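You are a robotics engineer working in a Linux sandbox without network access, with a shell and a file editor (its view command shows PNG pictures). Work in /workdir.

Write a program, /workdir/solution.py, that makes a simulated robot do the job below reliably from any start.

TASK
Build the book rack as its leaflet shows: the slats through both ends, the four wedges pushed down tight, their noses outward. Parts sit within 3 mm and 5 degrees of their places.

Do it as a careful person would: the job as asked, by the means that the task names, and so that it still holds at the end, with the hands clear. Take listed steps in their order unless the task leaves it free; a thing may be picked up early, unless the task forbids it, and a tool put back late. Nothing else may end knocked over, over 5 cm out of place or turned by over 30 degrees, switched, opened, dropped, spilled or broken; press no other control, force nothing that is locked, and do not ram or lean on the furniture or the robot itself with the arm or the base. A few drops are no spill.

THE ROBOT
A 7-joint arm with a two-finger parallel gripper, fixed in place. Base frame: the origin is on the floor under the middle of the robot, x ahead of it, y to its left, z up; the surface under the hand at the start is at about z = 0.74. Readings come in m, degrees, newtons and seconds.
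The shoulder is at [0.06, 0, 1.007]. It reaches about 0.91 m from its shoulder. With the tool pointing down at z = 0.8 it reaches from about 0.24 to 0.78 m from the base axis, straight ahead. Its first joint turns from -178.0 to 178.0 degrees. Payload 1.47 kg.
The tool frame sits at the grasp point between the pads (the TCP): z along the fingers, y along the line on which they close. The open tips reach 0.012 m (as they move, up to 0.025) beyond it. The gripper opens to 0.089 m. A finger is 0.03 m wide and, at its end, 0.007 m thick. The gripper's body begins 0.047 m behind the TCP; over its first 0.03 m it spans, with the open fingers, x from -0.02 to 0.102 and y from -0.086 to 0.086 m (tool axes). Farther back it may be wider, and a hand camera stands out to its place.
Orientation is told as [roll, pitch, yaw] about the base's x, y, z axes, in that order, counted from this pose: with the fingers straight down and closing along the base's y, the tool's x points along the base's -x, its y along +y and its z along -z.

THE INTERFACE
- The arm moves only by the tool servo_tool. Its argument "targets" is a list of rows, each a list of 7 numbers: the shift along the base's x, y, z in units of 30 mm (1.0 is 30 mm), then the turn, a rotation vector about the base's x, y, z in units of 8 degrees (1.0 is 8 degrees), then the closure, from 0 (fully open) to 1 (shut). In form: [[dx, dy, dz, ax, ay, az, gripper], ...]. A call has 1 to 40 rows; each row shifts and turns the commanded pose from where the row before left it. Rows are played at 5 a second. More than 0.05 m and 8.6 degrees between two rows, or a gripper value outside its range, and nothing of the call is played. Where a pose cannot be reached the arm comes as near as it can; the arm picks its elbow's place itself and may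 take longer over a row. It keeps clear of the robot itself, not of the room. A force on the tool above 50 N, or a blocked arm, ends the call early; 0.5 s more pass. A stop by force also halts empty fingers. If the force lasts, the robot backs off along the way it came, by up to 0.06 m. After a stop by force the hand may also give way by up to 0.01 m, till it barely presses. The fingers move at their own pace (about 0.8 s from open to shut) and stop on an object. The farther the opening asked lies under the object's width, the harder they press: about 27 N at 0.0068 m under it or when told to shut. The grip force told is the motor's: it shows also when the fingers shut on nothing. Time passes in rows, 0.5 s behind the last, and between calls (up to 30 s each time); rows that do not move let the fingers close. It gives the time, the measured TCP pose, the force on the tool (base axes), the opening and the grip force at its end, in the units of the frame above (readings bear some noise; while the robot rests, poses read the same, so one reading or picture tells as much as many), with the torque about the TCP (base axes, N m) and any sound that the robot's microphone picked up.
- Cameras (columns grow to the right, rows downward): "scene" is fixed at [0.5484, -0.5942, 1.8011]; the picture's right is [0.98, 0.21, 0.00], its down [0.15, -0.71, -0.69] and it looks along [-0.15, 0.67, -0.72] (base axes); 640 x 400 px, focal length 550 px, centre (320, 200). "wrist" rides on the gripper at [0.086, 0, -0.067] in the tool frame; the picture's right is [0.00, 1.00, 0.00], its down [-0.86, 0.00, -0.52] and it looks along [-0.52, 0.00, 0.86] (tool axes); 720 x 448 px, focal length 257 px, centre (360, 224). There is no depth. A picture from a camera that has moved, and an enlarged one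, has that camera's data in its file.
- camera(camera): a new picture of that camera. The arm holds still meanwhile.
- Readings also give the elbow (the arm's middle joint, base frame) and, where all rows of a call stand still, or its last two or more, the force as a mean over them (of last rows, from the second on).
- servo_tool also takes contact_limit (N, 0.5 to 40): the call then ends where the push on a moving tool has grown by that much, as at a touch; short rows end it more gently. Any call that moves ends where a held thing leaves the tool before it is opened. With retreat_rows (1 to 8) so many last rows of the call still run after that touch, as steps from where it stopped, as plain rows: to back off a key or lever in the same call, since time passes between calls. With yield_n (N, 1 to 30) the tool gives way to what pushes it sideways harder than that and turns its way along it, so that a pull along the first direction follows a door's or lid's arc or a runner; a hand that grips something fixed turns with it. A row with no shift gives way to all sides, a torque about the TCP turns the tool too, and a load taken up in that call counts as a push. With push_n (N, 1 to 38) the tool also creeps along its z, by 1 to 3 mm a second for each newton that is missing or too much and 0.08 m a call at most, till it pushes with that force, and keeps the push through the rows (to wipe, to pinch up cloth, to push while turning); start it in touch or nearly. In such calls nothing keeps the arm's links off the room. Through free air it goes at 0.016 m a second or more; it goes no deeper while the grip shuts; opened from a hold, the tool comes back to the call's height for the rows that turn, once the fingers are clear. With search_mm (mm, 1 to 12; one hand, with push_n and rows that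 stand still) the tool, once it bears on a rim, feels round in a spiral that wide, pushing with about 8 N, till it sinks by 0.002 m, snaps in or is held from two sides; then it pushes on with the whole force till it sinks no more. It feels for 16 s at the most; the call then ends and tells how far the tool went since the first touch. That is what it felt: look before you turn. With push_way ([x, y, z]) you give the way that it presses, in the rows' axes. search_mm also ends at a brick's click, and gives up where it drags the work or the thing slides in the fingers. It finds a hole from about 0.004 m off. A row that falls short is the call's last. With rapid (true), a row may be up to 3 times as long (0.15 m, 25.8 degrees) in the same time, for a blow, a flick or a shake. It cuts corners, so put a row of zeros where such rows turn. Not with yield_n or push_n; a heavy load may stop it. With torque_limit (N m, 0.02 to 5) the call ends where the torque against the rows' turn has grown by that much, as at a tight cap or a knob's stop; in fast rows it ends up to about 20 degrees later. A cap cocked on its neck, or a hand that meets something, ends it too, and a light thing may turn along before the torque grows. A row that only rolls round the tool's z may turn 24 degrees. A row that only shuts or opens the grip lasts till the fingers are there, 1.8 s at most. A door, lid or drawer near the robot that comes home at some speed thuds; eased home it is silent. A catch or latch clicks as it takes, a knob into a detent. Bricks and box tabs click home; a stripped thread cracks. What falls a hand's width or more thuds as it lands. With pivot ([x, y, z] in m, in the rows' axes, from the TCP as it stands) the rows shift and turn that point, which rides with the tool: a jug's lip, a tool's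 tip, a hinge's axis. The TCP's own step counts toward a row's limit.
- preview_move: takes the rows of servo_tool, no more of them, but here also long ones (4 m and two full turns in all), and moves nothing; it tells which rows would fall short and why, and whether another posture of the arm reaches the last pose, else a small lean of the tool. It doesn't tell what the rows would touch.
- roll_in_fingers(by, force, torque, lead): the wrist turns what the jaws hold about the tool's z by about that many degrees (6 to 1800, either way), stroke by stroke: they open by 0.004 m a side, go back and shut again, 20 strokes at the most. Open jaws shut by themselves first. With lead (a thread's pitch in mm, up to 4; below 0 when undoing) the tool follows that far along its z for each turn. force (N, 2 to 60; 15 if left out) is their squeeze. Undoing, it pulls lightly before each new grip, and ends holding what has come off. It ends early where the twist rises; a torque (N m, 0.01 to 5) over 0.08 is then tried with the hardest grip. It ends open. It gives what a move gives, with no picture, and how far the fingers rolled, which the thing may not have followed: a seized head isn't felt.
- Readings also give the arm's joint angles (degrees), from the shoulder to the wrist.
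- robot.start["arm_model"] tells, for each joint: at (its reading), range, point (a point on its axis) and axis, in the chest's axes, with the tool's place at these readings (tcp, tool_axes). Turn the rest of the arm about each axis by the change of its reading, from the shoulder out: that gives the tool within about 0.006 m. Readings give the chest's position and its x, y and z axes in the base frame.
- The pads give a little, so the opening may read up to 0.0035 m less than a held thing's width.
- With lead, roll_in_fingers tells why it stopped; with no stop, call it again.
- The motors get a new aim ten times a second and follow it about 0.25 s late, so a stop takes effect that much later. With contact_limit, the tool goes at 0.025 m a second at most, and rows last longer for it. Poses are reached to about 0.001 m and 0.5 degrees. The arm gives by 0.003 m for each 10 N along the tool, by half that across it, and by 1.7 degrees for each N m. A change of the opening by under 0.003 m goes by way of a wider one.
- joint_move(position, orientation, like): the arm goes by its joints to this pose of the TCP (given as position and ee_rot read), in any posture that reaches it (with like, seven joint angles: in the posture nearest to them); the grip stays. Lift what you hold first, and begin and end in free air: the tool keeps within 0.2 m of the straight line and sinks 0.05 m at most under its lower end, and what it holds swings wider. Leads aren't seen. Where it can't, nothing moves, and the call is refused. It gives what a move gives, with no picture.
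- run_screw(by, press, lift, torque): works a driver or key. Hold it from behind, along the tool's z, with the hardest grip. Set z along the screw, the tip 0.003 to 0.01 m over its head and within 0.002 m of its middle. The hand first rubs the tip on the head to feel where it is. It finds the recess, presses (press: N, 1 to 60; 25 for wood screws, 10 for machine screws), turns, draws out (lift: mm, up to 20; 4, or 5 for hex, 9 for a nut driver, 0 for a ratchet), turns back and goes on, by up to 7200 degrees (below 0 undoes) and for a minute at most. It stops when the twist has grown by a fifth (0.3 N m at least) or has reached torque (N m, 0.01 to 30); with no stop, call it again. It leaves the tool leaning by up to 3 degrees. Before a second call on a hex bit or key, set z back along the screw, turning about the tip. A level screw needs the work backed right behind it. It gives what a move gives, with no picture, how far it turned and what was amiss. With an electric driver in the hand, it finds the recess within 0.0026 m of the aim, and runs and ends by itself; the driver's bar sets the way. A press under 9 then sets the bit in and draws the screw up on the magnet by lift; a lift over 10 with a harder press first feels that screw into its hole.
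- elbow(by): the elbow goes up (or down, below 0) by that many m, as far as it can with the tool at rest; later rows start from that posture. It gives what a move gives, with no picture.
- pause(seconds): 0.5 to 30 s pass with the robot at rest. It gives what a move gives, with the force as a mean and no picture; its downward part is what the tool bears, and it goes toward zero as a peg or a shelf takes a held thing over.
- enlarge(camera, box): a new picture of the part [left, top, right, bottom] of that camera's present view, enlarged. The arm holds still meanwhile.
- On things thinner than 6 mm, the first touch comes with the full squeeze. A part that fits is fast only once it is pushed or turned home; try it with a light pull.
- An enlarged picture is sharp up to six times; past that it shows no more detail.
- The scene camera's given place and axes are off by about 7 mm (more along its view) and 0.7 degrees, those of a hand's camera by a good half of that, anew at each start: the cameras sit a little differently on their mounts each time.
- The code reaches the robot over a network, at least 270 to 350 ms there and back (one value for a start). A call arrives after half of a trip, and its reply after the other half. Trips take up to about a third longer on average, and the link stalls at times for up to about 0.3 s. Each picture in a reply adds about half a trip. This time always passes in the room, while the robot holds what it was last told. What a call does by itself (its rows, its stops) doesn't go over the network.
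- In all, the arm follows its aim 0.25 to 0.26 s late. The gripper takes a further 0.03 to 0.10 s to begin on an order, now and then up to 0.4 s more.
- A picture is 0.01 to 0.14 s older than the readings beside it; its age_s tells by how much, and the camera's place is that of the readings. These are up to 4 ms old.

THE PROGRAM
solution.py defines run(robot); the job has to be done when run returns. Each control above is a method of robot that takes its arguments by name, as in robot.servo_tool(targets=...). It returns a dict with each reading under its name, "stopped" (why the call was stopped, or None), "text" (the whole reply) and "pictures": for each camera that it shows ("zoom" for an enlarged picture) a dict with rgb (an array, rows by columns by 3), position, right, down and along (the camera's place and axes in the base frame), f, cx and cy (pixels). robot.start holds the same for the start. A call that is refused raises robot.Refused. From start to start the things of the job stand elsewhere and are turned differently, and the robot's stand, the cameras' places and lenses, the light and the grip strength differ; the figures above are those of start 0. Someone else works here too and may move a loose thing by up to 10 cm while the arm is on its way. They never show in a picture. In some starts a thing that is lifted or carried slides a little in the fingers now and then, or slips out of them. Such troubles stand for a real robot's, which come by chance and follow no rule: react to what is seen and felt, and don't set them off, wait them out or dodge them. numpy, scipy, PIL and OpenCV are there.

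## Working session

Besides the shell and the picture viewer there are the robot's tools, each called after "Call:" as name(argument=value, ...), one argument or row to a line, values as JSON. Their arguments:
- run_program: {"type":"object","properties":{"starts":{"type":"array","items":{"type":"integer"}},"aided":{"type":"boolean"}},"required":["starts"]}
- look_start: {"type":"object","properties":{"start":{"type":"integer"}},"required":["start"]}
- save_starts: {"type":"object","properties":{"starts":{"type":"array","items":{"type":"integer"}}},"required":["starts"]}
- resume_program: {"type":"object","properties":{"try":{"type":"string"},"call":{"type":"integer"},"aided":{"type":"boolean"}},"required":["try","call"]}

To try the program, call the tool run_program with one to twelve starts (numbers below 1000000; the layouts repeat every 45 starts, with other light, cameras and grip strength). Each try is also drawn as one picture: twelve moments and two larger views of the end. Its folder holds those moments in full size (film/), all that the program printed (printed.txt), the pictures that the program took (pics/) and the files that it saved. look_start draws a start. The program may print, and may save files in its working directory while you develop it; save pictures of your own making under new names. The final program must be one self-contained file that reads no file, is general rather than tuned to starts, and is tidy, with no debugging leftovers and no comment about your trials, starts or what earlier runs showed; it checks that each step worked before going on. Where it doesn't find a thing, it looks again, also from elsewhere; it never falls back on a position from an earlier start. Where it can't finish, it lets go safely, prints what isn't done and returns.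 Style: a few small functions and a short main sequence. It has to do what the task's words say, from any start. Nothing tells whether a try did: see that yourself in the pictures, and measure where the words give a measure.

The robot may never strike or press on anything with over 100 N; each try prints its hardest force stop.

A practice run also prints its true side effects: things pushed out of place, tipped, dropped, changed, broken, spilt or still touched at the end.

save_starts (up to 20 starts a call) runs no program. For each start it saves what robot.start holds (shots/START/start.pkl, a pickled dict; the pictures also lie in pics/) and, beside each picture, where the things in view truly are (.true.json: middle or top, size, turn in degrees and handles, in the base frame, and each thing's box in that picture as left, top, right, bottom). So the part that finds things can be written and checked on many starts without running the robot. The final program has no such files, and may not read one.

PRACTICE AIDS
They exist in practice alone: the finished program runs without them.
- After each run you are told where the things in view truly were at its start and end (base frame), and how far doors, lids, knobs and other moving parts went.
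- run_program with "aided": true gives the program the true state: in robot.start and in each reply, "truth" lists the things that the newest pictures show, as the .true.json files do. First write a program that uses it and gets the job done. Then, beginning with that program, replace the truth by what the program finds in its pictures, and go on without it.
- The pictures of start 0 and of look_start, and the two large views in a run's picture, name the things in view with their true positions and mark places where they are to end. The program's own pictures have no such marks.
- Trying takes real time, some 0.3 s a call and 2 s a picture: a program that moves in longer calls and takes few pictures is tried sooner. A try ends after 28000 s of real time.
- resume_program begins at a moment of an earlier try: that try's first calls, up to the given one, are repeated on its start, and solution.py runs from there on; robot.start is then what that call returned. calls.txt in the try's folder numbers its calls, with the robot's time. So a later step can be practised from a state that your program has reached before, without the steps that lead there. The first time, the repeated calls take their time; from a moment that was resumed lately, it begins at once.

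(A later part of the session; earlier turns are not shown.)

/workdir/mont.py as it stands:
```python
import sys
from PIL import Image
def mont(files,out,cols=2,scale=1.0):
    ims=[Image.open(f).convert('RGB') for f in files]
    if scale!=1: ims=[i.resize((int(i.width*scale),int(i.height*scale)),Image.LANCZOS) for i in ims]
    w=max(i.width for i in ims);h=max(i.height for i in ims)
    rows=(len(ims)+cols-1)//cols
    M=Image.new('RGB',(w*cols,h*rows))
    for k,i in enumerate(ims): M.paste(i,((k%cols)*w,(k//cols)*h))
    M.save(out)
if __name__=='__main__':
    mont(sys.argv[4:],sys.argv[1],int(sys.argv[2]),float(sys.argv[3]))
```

```bash
cd /workdir/runs/018*; cut -c1-250 log.txt; tail -2 calls.txt; rm -f /tmp/m.png; python3 ../../mont.py /tmp/m.png 2 1 $(ls fit*.png | tail -4)
```

```text
fit 1 slat score 0.68 off [-0.39 -0.08  0.    0.    0.04 -0.05] pose [133.88 587.05 767.  ] [   0.      0.04 -128.75]
fit 2 held score 0.66 off [ 0.35 -0.19 -0.08  0.    0.13 -0.03] pose [264.31 361.37 892.26] [ -0.01   0.28 -45.11]
fit 3 end score 0.70 off [ 0.63  0.01  0.   -0.   -0.01  0.1 ] pose [384.55 339.44 740.5 ] [ -0.    -0.01 135.1 ]
loosen [11.6, 8.6, 5.6, 5.3, 6.0, 5.8, 0.0]
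start err [-0.    0.37 -0.19  0.2  -0.04 -0.28]
fit 4 held score 0.13 off [-0.08 -0.14 -0.11  0.   -1.12  0.21] pose [300.04 377.77 785.68] [  0.16  -1.2  -44.4 ]
RESULT bare 27.0 (0.02) F [0.8, 0.1, 0.3] [-0.02, 0.0, 0.01] 0.0 slat [ 2.07  0.51  0.17  0.16 -1.2   0.5 ]
fit 5 held score 0.09 off [ 0.2   0.02 -0.03 -0.   -0.16 -0.01] pose [320.28 358.71 785.49] [  0.07  -0.19 -44.56]
RESULT bare 23.0 (0.13) F [-0.2, 0.4, 0.0] [0.02, -0.01, 0.01] 0.0 slat [29.87  1.29 -0.01  0.07 -0.2   0.34]
fit 6 held score 0.12 off [ 0.32  0.04 -0.04 -0.   -0.17 -0.06] pose [338.77 340.04 785.59] [  0.08  -0.14 -44.85]
RESULT bare 8.5 (0.13) F [0.0, -0.2, -0.1] [0.02, -0.03, -0.02] 0.1 slat [56.14  1.11  0.09  0.07 -0.15  0.05]
fit 7 held score 0.06 off [-0.49  0.01 -0.06  0.   -0.36 -0.01] pose [345.67 332.6  784.98] [ -0.18  -0.27 -44.95]
RESULT bare 7.8 (0.13) F [0.3, -0.3, 0.1] [-0.02, 0.01, -0.02] 0.1 slat [66.28  0.72 -0.52 -0.18 -0.28 -0.06]
fit 8 end score 0.07 off [ 1.92  1.9  -0.   -0.    0.07 -0.33] pose [434.45 287.04 740.49] [ -0.     0.06 134.77]
fit 9 free score 0.09 off [ 0.51 -0.3   0.47  0.    0.23  1.18] pose [348.45 326.44 785.86] [  0.01   0.17 -44.05]
  slat in mortise frame [ 0.51 -0.3   0.47  0.    0.23  1.18]
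fit 10 slat score 0.68 off [ 0.27  0.57 -0.08  0.    0.03 -0.01] pose [ 68.28 639.43 766.92] [   0.      0.03 -128.71]
fit 11 held score 0.68 off [ 0.21 -0.06 -0.06 -0.02  0.16 -0.27] pose [414.33 408.33 890.83] [  0.07   0.11 -45.38]
fit 12 end score 0.15 off [ 2.68 -2.59 -0.01 -0.    0.    0.13] pose [434.41 290.77 740.47] [ -0.01   0.06 134.9 ]
loosen [12.2, 8.4, 5.6, 5.6, 5.8, 5.6, 0.0]
start err [-0.06 -0.05  0.05  0.08  0.15 -0.19]
fit 13 held score 0.10 off [ 1.06 -0.01  0.04  0.   -0.14 -0.  ] pose [398.31 374.73 784.33] [  0.02  -0.07 -45.25]
RESULT bare 31.3 (0.25) F [-0.3, 0.4, -1.1] [0.02, -0.03, -0.02] 0.2 slat [ 4.1   0.71 -1.05  0.02 -0.01 -0.15]
fit 14 held score 0.09 off [ 0.29  0.01  0.08  0.    0.07 -0.01] pose [420.15 351.63 785.14] [  0.06   0.04 -45.15]
RESULT bare 15.8 (0.22) F [0.8, 1.1, -0.8] [-0.05, 0.01, -0.03] 0.0 slat [35.88 -0.13 -0.28  0.06  0.1  -0.05]
fit 15 held score 0.08 off [ 0.11  0.06  0.03 -0.    0.47 -0.02] pose [432.85 339.19 785.94] [ -0.01   0.2  -45.04]
RESULT bare 19.0 (0.20) F [-0.5, 0.0, 0.4] [-0.01, 0.02, -0.04] 0.1 slat [53.65  0.09  0.51 -0.02  0.27  0.06]
fit 16 held score 0.05 off [ 0.04  0.02  0.05 -0.    0.26 -0.03] pose [448.14 324.54 785.31] [  0.2    0.16 -45.21]
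RESULT bare 23.0 (0.23) F [-1.3, 0.9, 0.8] [-0.07, -0.03, -0.02] 0.0 slat [74.83  0.57 -0.15  0.19  0.23 -0.12]
fit 17 end score 0.05 off [-0.3   3.02  0.   -0.    0.01  0.68] pose [500.95 219.73 740.58] [ -0.01   0.08 135.59]
fit 18 free score 0.03 off [ 0.02  0.05  0.17 -0.    0.27 -0.35] pose [460.47 305.64 785.63] [  0.     0.19 -44.76]
  slat in mortise frame [ 0.02  0.05  0.17 -0.    0.27 -0.35]
   truth rack end [0.434, 0.274, 0.802] 131.0 0 [0.74, 0.864]
   truth rack end [0.435, 0.126, 0.811] 24.0 0 [0.749, 0.873]
   truth slat [0.364, 0.444, 0.746] 149.0 0 [0.74, 0.752]
   truth slat [0.244, 0.43, 0.746] 130.0 0 [0.74, 0.752]
   truth wedge [0.524, 0.064, 0.782] -47.0 1 [0.75, 0.814]
   truth wedge [0.564, 0.102, 0.782] -47.0 1 [0.75, 0.814]
   truth wedge [0.605, 0.139, 0.782] -47.0 1 [0.75, 0.814]
   truth wedge [0.645, 0.177, 0.782] -47.0 1 [0.75, 0.814]
end [[-0.7143236450526501, -0.6998147149733961, -0.0010463390466506914, 0.5009533293190553], [0.6998142115295294, -0.7143244002919775, 0.0008488161229019374, 0.21972588588833802], [-0.0013414395251142759, -0.00012591350803364327, 0.9999990923424825, 
112 207.1 s enlarge
113 208.1 s camera
```

View /tmp/m.png

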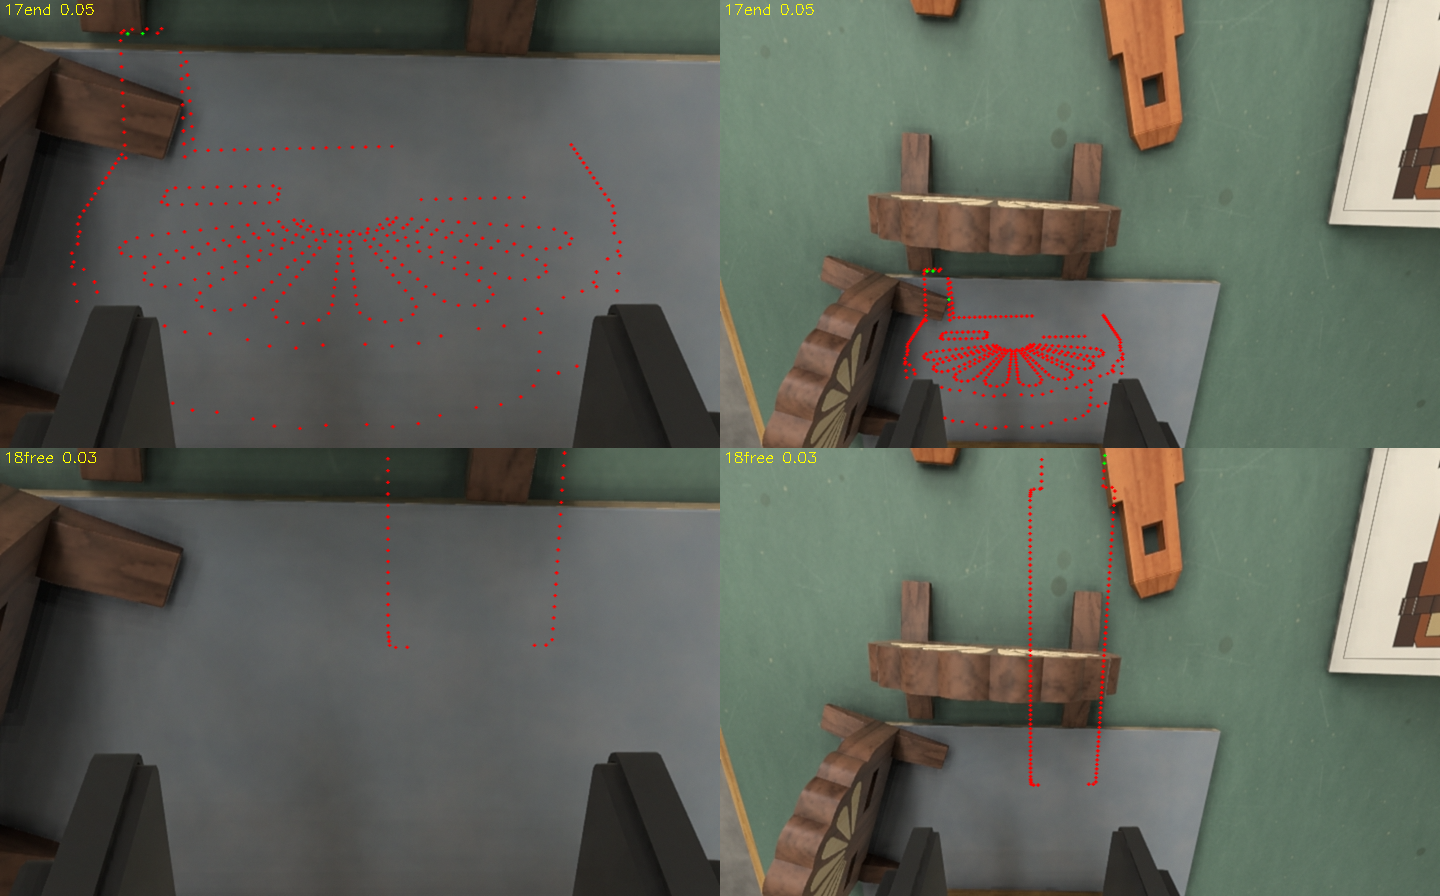

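```bash
cd /workdir; ls; ls dev; cat dev/build.py; cat dev/p1_shapes.py
```

```text
dev
mont.py
pics
runs
shots
solution.py
start0
__pycache__
build.py
core.py
exp.py
lib0.py
meas.py
p1_shapes.py
p2_vision.py
p3_arm.py
tabcal.pkl
tabcal.py
viz.py
import glob
src=''.join(open(f).read() for f in sorted(glob.glob('/workdir/dev/p[0-9]_*.py')))
open('/workdir/dev/core.py','w').write(src)
"""Build the wedged book rack in the leaflet's order: end, slats, wedges, end, wedges.

Parts are found by fitting their known shapes to the edges in wrist pictures.
Lengths are in metres, angles in degrees, poses are 4 x 4 matrices in the base frame.
"""
import cv2
import numpy as np
from scipy.optimize import least_squares
from scipy.spatial import ConvexHull, cKDTree
from scipy.spatial.transform import Rotation

TABLE = 0.74
MM = 0.001


# ---------------------------------------------------------------- poses

def pose(xyz=(0, 0, 0), roll=0, pitch=0, yaw=0):
    frame = np.eye(4)
    frame[:3, :3] = Rotation.from_euler("xyz", [roll, pitch, yaw], degrees=True).as_matrix()
    frame[:3, 3] = xyz
    return frame


def shift(x=0, y=0, z=0):
    return pose((x, y, z))


def twist(six):
    """The small motion given by a shift and a rotation vector."""
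    frame = pose(six[:3])
    frame[:3, :3] = Rotation.from_rotvec(six[3:], degrees=True).as_matrix()
    return frame


def untwist(frame):
    return np.r_[frame[:3, 3], Rotation.from_matrix(frame[:3, :3]).as_rotvec(degrees=True)]


def place(frame, points):
    return np.asarray(points) @ frame[:3, :3].T + frame[:3, 3]


def yaw_of(frame):
    return np.degrees(np.arctan2(frame[1, 0], frame[0, 0]))


def wrap(angle):
    return (angle + 180) % 360 - 180


def unit(vectors):
    return vectors / (np.linalg.norm(vectors, axis=-1, keepdims=True) + 1e-12)


inv = np.linalg.inv
norm = np.linalg.norm


# ---------------------------------------------------------------- shapes

SHARP, SMOOTH, OPENING, INLAY = range(4)


class Solid:
    """A union of convex pieces, each given by its corners."""

    def __init__(self, pieces):
        self.hulls = [ConvexHull(piece) for piece in pieces]
        self.planes = [np.unique(hull.equations.round(7), axis=0) for hull in self.hulls]
        self.corners = np.concatenate(pieces)

    def gap(self, points):
        """About how far each point is from the solid; negative inside."""
        return np.min([(points @ p[:, :3].T + p[:, 3]).max(1) for p in self.planes], axis=0)

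    def hides(self, eye, points):
        hidden = np.zeros(len(points), bool)
        for p in self.planes:
            rate = (points - eye) @ p[:, :3].T
            cross = -(p[:, :3] @ eye + p[:, 3]) / np.where(rate == 0, 1e-12, rate)
            enter = np.where(rate < 0, cross, 0).max(1)
            hidden |= enter < np.where(rate >= 0, cross, 1).min(1).clip(max=1)
        return hidden

    def grid(self, step, margin=0.0):
        low, high = self.corners.min(0) - margin, self.corners.max(0) + margin
        axes = [np.linspace(a + MM, b - MM, int((b - a) / step) + 2) for a, b in zip(low, high)]
        return np.stack(np.meshgrid(*axes), -1).reshape(-1, 3)


class Shape(Solid):
    """A solid with its colours and with points along its edges and markings."""

    def __init__(self, pieces, colours, spacing, marks=(), keep=lambda points: True):
        super().__init__(pieces)
        self.colours = colours
        rows = np.concatenate([edge_points(*edge, spacing) for edge in self.hull_edges()])
        points, _, first, second, _ = rows[:, :15].reshape(-1, 5, 3).transpose(1, 0, 2)
        bare = [self.gap(points + 3e-4 * a - 1e-4 * unit(b - a * (a * b).sum(1)[:, None])) > 1e-4
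                for a, b in ((first, second), (second, first))]
        rows = np.concatenate([rows[bare[0] & bare[1] & keep(points)]]
                              + [edge_points(*edge, spacing) for mark in marks for edge in mark])
        self.kind = rows[:, 15]
        self.points, self.along, self.first, self.second, self.inward = (
            rows[:, :15].reshape(-1, 5, 3).transpose(1, 0, 2))
        cloud = self.grid(0.008)
        self.cloud = cloud[(self.gap(cloud) < 0) & keep(cloud)]

    def hull_edges(self):
        for hull in self.hulls:
            normals = hull.equations[:, :3]
            for i, neighbours in enumerate(hull.neighbors):
                for k, j in enumerate(neighbours):
                    bend = normals[i] @ normals[j]
                    if i < j and bend < 0.9999:
                        a, b = hull.points[np.delete(hull.simplices[i], k)]
                        yield (a, b, normals[i], normals[j], -normals[i] - normals[j],
                               SHARP if bend < 0.7 else SMOOTH)


def edge_points(a, b, first, second, inward, kind, spacing):
    count = max(1, round(norm(b - a) / spacing))
    points = a + np.outer((np.arange(count) + 0.5) / count, b - a)
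    return np.c_[points, np.tile(np.r_[unit(b - a), first, second, unit(inward), kind], (count, 1))]


def mark(outline, axis, level, kind):
    """The edges of a convex outline drawn on the face at that level of that axis."""
    corners = np.insert(outline[ConvexHull(outline).vertices], axis, level, axis=1)
    normal = np.eye(3)[axis] * np.sign(level)
    return [(a, b, normal, normal, corners.mean(0) - (a + b) / 2, kind)
            for a, b in zip(corners, np.roll(corners, 1, axis=0))]


def prism(outline, axis, low, high):
    return np.concatenate([np.insert(np.asarray(outline, float), axis, level, axis=1) for level in (low, high)])


def rectangle(a, b):
    return np.array([[u, v] for u in a for v in b], float)


def arc(centre, radius, angles):
    angles = np.radians(angles)
    return np.asarray(centre) + radius * np.c_[np.cos(angles), np.sin(angles)]


END_HALF = 9 * MM           # half the thickness of an end
END_TOP = 124 * MM
MORTISE_Y, MORTISE_Z = 33 * MM, 45 * MM
SHOULDER, SLAT_TIP, SLAT_HALF = 80 * MM, 135 * MM, 6 * MM
HOLE_OUTER = 112.3 * MM     # the wall of a slat's hole on which the wedge bears
WEDGE_LENGTH = 64 * MM
WEDGE_PROUD = 35 * MM       # how far a tight wedge stands out of its tenon, or out of the holder

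WALNUT, CREAM, BOARD, GREEN = [(0.47, 0.06)], [(0.28, 0.11)], [(0.14, -0.15)], [(0.0, 0.0)]
ORANGE = [(0.6, 0.26), (0.75, 0.36), (0.9, 0.46)]


def end_shape():
    """Origin on the table under the middle; x through the plate, z up."""
    hub, oval = np.array([0, 60]), np.array([1.04, 1])
    outlines = [rectangle((-67.4, 67.4), (8, 60)), arc((0, 0), 61, np.arange(-10, 191, 20)) * oval + hub]
    outlines += [arc(arc((0, 0), 50.1, [a])[0] * oval + hub, 15, a + np.arange(-60, 61, 20)) for a in range(0, 181, 20)]
    pieces = [prism(outline * MM, 0, -END_HALF, END_HALF) for outline in outlines]
    foot = np.array([(-44.8, 0.4), (44.8, 0.4), (44.8, 6.7), (12, 16.3), (-12, 16.3), (-44.8, 6.7)]) * MM
    pieces += [prism(foot, 1, side * 47.3 * MM, side * 64.7 * MM) for side in (-1, 1)]
    marks = []
    for face in (-1, 1):
        for a in range(20, 161, 20):
            petal = np.r_[arc(arc(hub, 11.2, [a])[0], 1.1, [a - 97, a + 97]),
                          arc(arc(hub, 50, [a])[0], 6.1, a + np.linspace(-97, 97, 7))]
            marks.append(mark(petal * MM, 0, face * (END_HALF + 0.15 * MM), INLAY))
        for side in (-1, 1):
            mortise = rectangle((-15.2, 15.2), (-6.05, 6.05)) * MM + (side * MORTISE_Y, MORTISE_Z)
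            marks.append(mark(mortise, 0, face * END_HALF, OPENING))
    return Shape(pieces, WALNUT, 4 * MM, marks)


def slat_shape():
    """Origin in the middle; x along the slat, z through its thickness."""
    pieces = [prism(rectangle((-SHOULDER, SHOULDER), (-0.021, 0.021)), 2, -SLAT_HALF, SLAT_HALF)]
    marks = []
    for side in (-1, 1):
        pieces.append(np.r_[prism(rectangle((-15, 15), (-6, 6)) * MM, 0, side * 0.07, side * 0.125),
                            prism(rectangle((-10, 10), (-3, 3)) * MM, 0, side * 0.13, side * SLAT_TIP)])
        hole = rectangle((side * 0.096, side * HOLE_OUTER), (-6.5 * MM, 6.5 * MM))
        marks += [mark(hole, 2, face * SLAT_HALF, OPENING) for face in (-1, 1)]
    return Shape(pieces, ORANGE, 3 * MM, marks)


def wedge_shape(shown=1.0):
    """Origin at the top of the flat back; x towards the nose, z up. Only so much of its length shows."""
    shank = np.array([(0, 0), (16.3, 0), (16.3, -17), (11.3, -64), (0, -64)]) * MM
    nose = arc((16.3, -8.2), 8.2, np.linspace(-90, 90, 10)) * MM
    return Shape([prism(outline, 1, -6 * MM, 6 * MM) for outline in (shank, nose)], CREAM, 1.5 * MM,
                 keep=lambda points: points[:, 2] > -shown)


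def fingertip(opening):
    """How far the fingers reach beyond the TCP."""
    return 0.025 - 2.75 * (opening - 0.02) ** 2


def hand_solid(opening, camera=True):
    """Fingers, links, body and camera, in the tool frame."""
    tip, face = fingertip(opening), opening / 2
    pieces = [prism(rectangle((-0.021, 0.104 if camera else 0.025), (-0.045, 0.045)), 2, -0.047, -0.1),
              prism(rectangle((-0.075, 0.05), (-0.05, 0.05)), 2, -0.085, -0.3)]
    finger = np.array([(0, 0), (7.5, 0), (12, -18), (12, -50), (0, -50)]) * MM + (face, tip)
    links = np.r_[np.array([(3, -41), (14, -41), (43, -75)]) * MM + (face, tip), [(face + 0.043, -0.08), (0.005, -0.08)]]
    for side in (-1, 1):
        pieces += [prism(finger * (side, 1), 0, -0.0155, 0.0155), prism(links * (side, 1), 0, -0.019, 0.019)]
    return Solid(pieces)


END, SLAT, WEDGE, WEDGE_HEAD = end_shape(), slat_shape(), wedge_shape(), wedge_shape(0.031)
```

```bash
cd /workdir; cat dev/p2_vision.py; cat dev/p3_arm.py
```

```text
# ---------------------------------------------------------------- vision

def log_colour(rgb):
    return np.log(rgb.astype(np.float32) + 6)


def chroma(colour):
    return np.stack([colour[..., 0] - colour[..., 1], colour[..., 1] - colour[..., 2]], -1)


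def table_tint(rgb):
    """The chroma of the green table top; all colours are told relative to it."""
    tints = chroma(log_colour(cv2.blur(rgb, (5, 5)))).reshape(-1, 2)
    return np.median(tints[(tints[:, 0] < -0.1) & (tints[:, 1] > 0)], axis=0)


def camera_pose(picture):
    frame = pose(picture["position"])
    frame[:3, :3] = Rotation.from_matrix(np.c_[picture["right"], picture["down"], picture["along"]]).as_matrix()
    return frame


class Lens:
    """What is learnt about a camera: the error of its told pose, and its colour cast."""

    def __init__(self, tint):
        self.error, self.tint = np.eye(4), tint


class View:
    """A picture, with the (solid, pose) pairs that are known to stand in the way."""

    def __init__(self, picture, lens, tool=None, blockers=()):
        self.lens, self.tool, self.blockers = lens, tool, list(blockers)
        self.told = camera_pose(picture)
        self.rgb, self.f = picture["rgb"], picture["f"]
        self.centre = np.array([picture["cx"], picture["cy"]]) - 0.5

    @property
    def camera(self):
        return self.told @ self.lens.error

    def project(self, points):
        local = place(inv(self.camera), points)
        return self.f * local[..., :2] / local[..., 2:].clip(0.01) + self.centre

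    def shows(self, points, border=4):
        pixels = self.project(points)
        shown = ((pixels > border) & (pixels < np.array(self.rgb.shape[1::-1]) - border)).all(1)
        for solid, frame in self.blockers:
            shown &= ~solid.hides(place(inv(frame), self.camera[:3, 3]), place(inv(frame), points))
        return shown

    def likeness(self, colour, colours):
        """From 0 to 1: how well each colour agrees with one of those; with None, how dark it is."""
        if colours is None:
            return 1 / (1 + np.exp(5 * (colour.mean(-1) - 4.1)))
        tint = chroma(colour) - self.lens.tint
        return np.max([np.exp(-((tint - c) ** 2).sum(-1) / (2 * 0.11 ** 2)) for c in colours], axis=0)


class Profiles:
    """The edge strength along short lines across each edge point of a shape that a view shows."""
    HALF = 12

    def __init__(self, shape, frame, view, reach, blockers):
        eye = place(inv(frame), view.camera[:3, 3])
        sight = unit(eye - shape.points)
        facing = np.array([(sight * normal).sum(1) for normal in (shape.first, shape.second)])
        rim = (facing.max(0) > 0) & (facing.min(0) <= 0.02)
        inner = (facing.min(0) > 0.15) & (shape.kind != SMOOTH) & (shape.colours is not None)
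        chosen = np.flatnonzero((rim & (shape.kind <= SMOOTH)) | inner)
        chosen = chosen[~shape.hides(eye, shape.points[chosen] + 0.6 * MM * sight[chosen])]
        chosen = chosen[view.shows(place(frame, shape.points[chosen]))]
        for solid, other in blockers:
            local = inv(other) @ frame
            chosen = chosen[~solid.hides(place(local, eye), place(local, shape.points[chosen] + MM * sight[chosen]))]
        self.view, self.points = view, shape.points[chosen]
        self.pixels = view.project(place(frame, self.points))
        along, inward = (view.project(place(frame, self.points + 1e-4 * way[chosen])) - self.pixels
                         for way in (shape.along, shape.inward))
        self.normal = unit(along)[:, ::-1] * (1, -1)
        self.normal *= np.where((self.normal * inward).sum(1) > 0, -1, 1)[:, None]
        self.scale = view.f / max(place(inv(view.camera) @ frame, shape.cloud.mean(0))[2], 0.07)
        self.step = max(0.6, reach * self.scale / self.HALF)
        self.rim, self.kind = rim[chosen], shape.kind[chosen]
        self.strength = self.measure(shape) if len(chosen) else np.zeros((0, 2 * self.HALF + 1))

    def measure(self, shape):
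        image = cv2.GaussianBlur(self.view.rgb.astype(np.float32), (0, 0), 0.6 * self.step)
        out = self.normal[:, None] * (np.arange(-self.HALF - 2, self.HALF + 3) * self.step)[:, None]
        side = self.normal[:, None, ::-1] * (1, -1) * max(1.5, self.step)
        colour = np.mean([cv2.remap(image, np.float32(self.pixels[:, None] + out + k * side), None,
                                    cv2.INTER_LINEAR, borderMode=cv2.BORDER_REPLICATE) for k in (-1, 0, 1)], axis=0)
        logs = log_colour(colour)
        change = (colour[:, 3:-1] - colour[:, 1:-3]) / (6 + (colour[:, 4:] + colour[:, :-4]) / 2)
        light = change.mean(-1)
        strength = np.hypot(light, 2 * norm(change - light[..., None], axis=-1))
        like = self.view.likeness(logs, shape.colours)
        inside, outside = like[:, :-4], like[:, 4:]
        weight = np.where(self.rim[:, None], 0.1 + np.sqrt(inside) * (1 - 0.8 * outside),
                          0.1 + 0.6 * np.sqrt(np.maximum(inside, outside)))
        strength *= np.where(self.kind[:, None] == INLAY, light < 0, weight)
        return strength / (strength + 0.1)

    def offsets(self, frame):
        """Where the points lie on their lines, in steps, with the shape at that pose."""
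        return ((self.view.project(place(frame, self.points)) - self.pixels) * self.normal).sum(1) / self.step

    def peaks(self, near, width):
        """The strongest edge near those offsets, and how strong it is."""
        s = self.strength
        steps = np.arange(1 - self.HALF, self.HALF)
        summit = (s[:, 1:-1] >= s[:, :-2]) & (s[:, 1:-1] >= s[:, 2:])
        value = s[:, 1:-1] * summit * np.exp(-0.5 * ((steps - near[:, None]) / width) ** 2)
        rows, best = np.arange(len(s)), value.argmax(1)
        a, b, c = (1 / (1 - s[rows, best + k]) for k in range(3))
        return steps[best] + np.clip((a - c) / (2 * (a - 2 * b + c) - 1e-9), -0.5, 0.5), value[rows, best]


class Fit:
    """The pose, near a guess, at which a shape's edges best agree with some views.

    spread tells how far the guess may be off: in mm along, and in degrees about, the axes of `about`.
    score is the mean strength of the edges where the shape then has them.
    """

    def __init__(self, shape, guess, views, spread, about=None, blockers=()):
        self.shape, self.guess = shape, guess
        self.about = guess if about is None else about
        self.spread = np.array(spread) * [MM, MM, MM, 1, 1, 1]
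        self.off, self.score, self.lines = np.zeros(6), 0.0, []
        radius = norm(place(inv(self.about) @ guess, shape.cloud), axis=1).mean()
        reach = 2.5 * max(self.spread[:3].max(), np.radians(self.spread[3:].max()) * radius)
        share, random = 1.0, np.random.default_rng(0)
        for _ in range(6):
            self.lines = [Profiles(shape, self.pose, view, reach * share, blockers) for view in views]
            self.lines = [line for line in self.lines if len(line.points) >= 8]
            if not self.lines:
                return
            self.improve(share, random)
            share = max(share / 2.2, 0.8 * MM / reach)
        self.edges = [line.peaks(line.offsets(self.pose), 1.2 + 0.25 * MM * line.scale / line.step)
                      for line in self.lines]
        self.score = np.concatenate([value for _, value in self.edges]).mean()

    @property
    def pose(self):
        return self.posed(self.off)

    def posed(self, off):
        return self.about @ twist(off * self.spread) @ inv(self.about) @ self.guess

    def improve(self, share, random):
        """A random search over the profiles, then weighted least squares on the nearest edges."""
        slope = np.concatenate([np.array([line.offsets(self.posed(self.off + 0.01 * axis)) * 100
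                                          for axis in np.eye(6)]).T for line in self.lines])
        strength = np.pad(np.concatenate([line.strength for line in self.lines]), ((0, 0), (1, 1)))
        rows, step = np.arange(len(slope))[:, None], np.zeros(6)
        for size in share * np.array([1.0, 0.6, 0.35, 0.2]):
            trials = np.r_[[step], step + size * random.standard_normal((500, 6))]
            columns = np.rint(slope @ trials.T + Profiles.HALF + 1).astype(int).clip(0, 2 * Profiles.HALF + 2)
            step = trials[np.argmax(strength[rows, columns].mean(0) - 0.002 * ((self.off + trials) ** 2).sum(1))]
        splits = np.cumsum([len(line.points) for line in self.lines])[:-1]
        for width in (2.0, 1.5, 1.5):
            near = slope @ step
            found, value = np.concatenate([line.peaks(part, width) for line, part
                                           in zip(self.lines, np.split(near, splits))], axis=1)
            weighted = slope.T * 0.3 * value ** 2 / (1 + (found - near) ** 2)
            step = np.linalg.solve(weighted @ slope + np.eye(6), weighted @ found - self.off)
        self.off = self.off + step


def calibrate(lens, fixed, moving):
    """Find the camera's error from single-view fits: of things whose true pose is known, given as
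    (fit, pose), and of one thing seen from several sides. Returns that thing's pose."""
    def misses(fit, frame, noise):
        line, (found, value) = fit.lines[0], fit.edges[0]
        return (line.offsets(frame) - found) * line.step / line.scale / noise * value * 4 / norm(value)

    def residuals(x):
        lens.error = twist(x[:6] * scale)
        parts = [misses(fit, frame, 0.15 * MM) for fit, frame in fixed]
        parts += [misses(fit, first @ twist(x[6:] * scale), 0.3 * MM) for fit in moving]
        return np.concatenate(parts + [x[:6] / [5, 5, 8, 0.5, 0.5, 0.5], x[6:] / 20])

    scale = np.array([MM, MM, MM, 1, 1, 1])
    first = moving[0].pose if moving else np.eye(4)
    x = least_squares(residuals, np.r_[untwist(lens.error) / scale, np.zeros(6)], loss="soft_l1", f_scale=0.5).x
    lens.error = twist(x[:6] * scale)
    return first @ twist(x[6:] * scale)


# ---------------------------------------------------------------- the arm

DOWN = pose(pitch=180)
SHOULDER_AT = np.array([0.06, 0.0, 1.007])
FULL_OPENING = 0.089


class Trouble(Exception):
    """A step went wrong; looking again may mend it."""


def tool_pose(xyz, yaw, pitch=0, roll=0):
    """The fingers point down; yaw is the heading along which the wrist camera looks."""
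    return pose(xyz, roll, pitch, yaw) @ DOWN


def bearing(point):
    return np.degrees(np.arctan2(point[1] - SHOULDER_AT[1], point[0] - SHOULDER_AT[0]))


def wrist_turn(tool):
    """About what the last joint reads at that pose."""
    return wrap(bearing(tool[:3, 3]) - 180 - yaw_of(tool @ DOWN))


def coordinates(tool):
    """Place, yaw, pitch and roll of a tool pose, with the yaw wound as the wrist can reach it."""
    roll, pitch, _ = Rotation.from_matrix((tool @ DOWN)[:3, :3]).as_euler("xyz", degrees=True)
    return np.r_[tool[:3, 3], bearing(tool[:3, 3]) - 180 - wrist_turn(tool), pitch, roll]


def difference(goal, frame):
    """The shift, and the turn about the base's axes, that bring a frame to a goal."""
    return np.r_[goal[:3, 3] - frame[:3, 3], untwist(goal @ inv(frame))[3:]]


def moved(frame, six):
    result = twist(six) @ frame
    result[:3, 3] = frame[:3, 3] + six[:3]
    return result


class Arm:
    def __init__(self, robot):
        self.robot, self.reading, self.closure = robot, robot.start, 0.0
        self.aim = self.tool
        picture = robot.start["pictures"]["wrist"]
        self.mount = inv(self.tool) @ camera_pose(picture)
        self.lens = Lens(table_tint(picture["rgb"]))

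    @property
    def tool(self):
        return pose(self.reading["position"], *self.reading["ee_rot"]) @ DOWN

    @property
    def force(self):
        return np.array(self.reading["wrist_force"])

    def play(self, frames, **limits):
        """Pass through the frames; returns why that was cut short, or None."""
        rows = [[*map(float, difference(b, a) / ([0.03] * 3 + [8] * 3)), self.closure]
                for a, b in zip([self.aim] + frames, frames)]
        for first in range(0, len(rows), 40):
            self.reading = self.robot.servo_tool(targets=rows[first:first + 40], **limits)
            if self.reading["stopped"] or "out of reach" in self.reading["text"]:
                self.aim = self.tool
                return self.reading["stopped"] or "out of reach"
        self.aim = frames[-1]
        return None

    def move(self, goal, speed=0.2, rest=0, **limits):
        """Go along a straight line, easing in and out."""
        start, end = coordinates(self.aim), coordinates(goal)
        count = int(np.ceil(1.57 * max(5 * norm(end[:3] - start[:3]) / speed, norm(end[3:] - start[3:]) / 8.3, 0.1)))
        shares = np.r_[(1 - np.cos(np.pi * np.arange(1, count + 1) / count)) / 2, np.ones(rest)]
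        return self.play([tool_pose(c[:3], *c[3:]) for c in start + np.outer(shares, end - start)], **limits)

    def settle(self, goal, tolerance=0.3 * MM):
        """Take out what friction in the joints leaves between the tool and its goal."""
        for _ in range(5):
            error = difference(goal, self.tool)
            if norm(error[:3]) < tolerance and norm(error[3:]) < 0.2:
                return
            self.play([moved(self.aim, 0.8 * error)] * 2)

    def set_opening(self, opening):
        self.closure = float(np.clip(1 - opening / FULL_OPENING, 0, 1))
        self.play([self.aim] * 2)

    def view(self, picture):
        tool = camera_pose(picture) @ inv(self.mount)
        return View(picture, self.lens, tool, [(hand_solid(self.reading["width"], camera=False), tool)])

    def wide_view(self):
        return self.view(self.robot.camera(camera="wrist")["pictures"]["wrist"])

    def close_view(self, points):
        """An enlarged picture of the part of the wrist camera's view that holds those points."""
        wide = self.robot.start["pictures"]["wrist"]
        size = np.array(wide["rgb"].shape[1::-1])
        local = place(inv(self.tool @ self.mount @ self.lens.error), points)
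        pixels = np.clip(wide["f"] * local[:, :2] / local[:, 2:].clip(0.01) + size / 2, 0, size)
        half = size / 2 * np.clip((np.ptp(pixels, axis=0) / size).max() * 1.1, 1 / 6, 1)
        middle = np.clip((pixels.min(0) + pixels.max(0)) / 2, half, size - half)
        box = [int(round(edge)) for edge in np.r_[middle - half, middle + half]]
        return self.view(self.robot.enlarge(camera="wrist", box=box)["pictures"]["zoom"])

    def facing(self, target, distance, yaw, down, pitch=0):
        """The tool pose that has the camera so far from the target, looking so many degrees down at it."""
        tool = tool_pose(np.zeros(3), yaw, pitch)
        eye = target - distance * pose(pitch=down, yaw=yaw)[:3, 0]
        return tool_pose(eye - (tool @ self.mount)[:3, 3], yaw, pitch)
```

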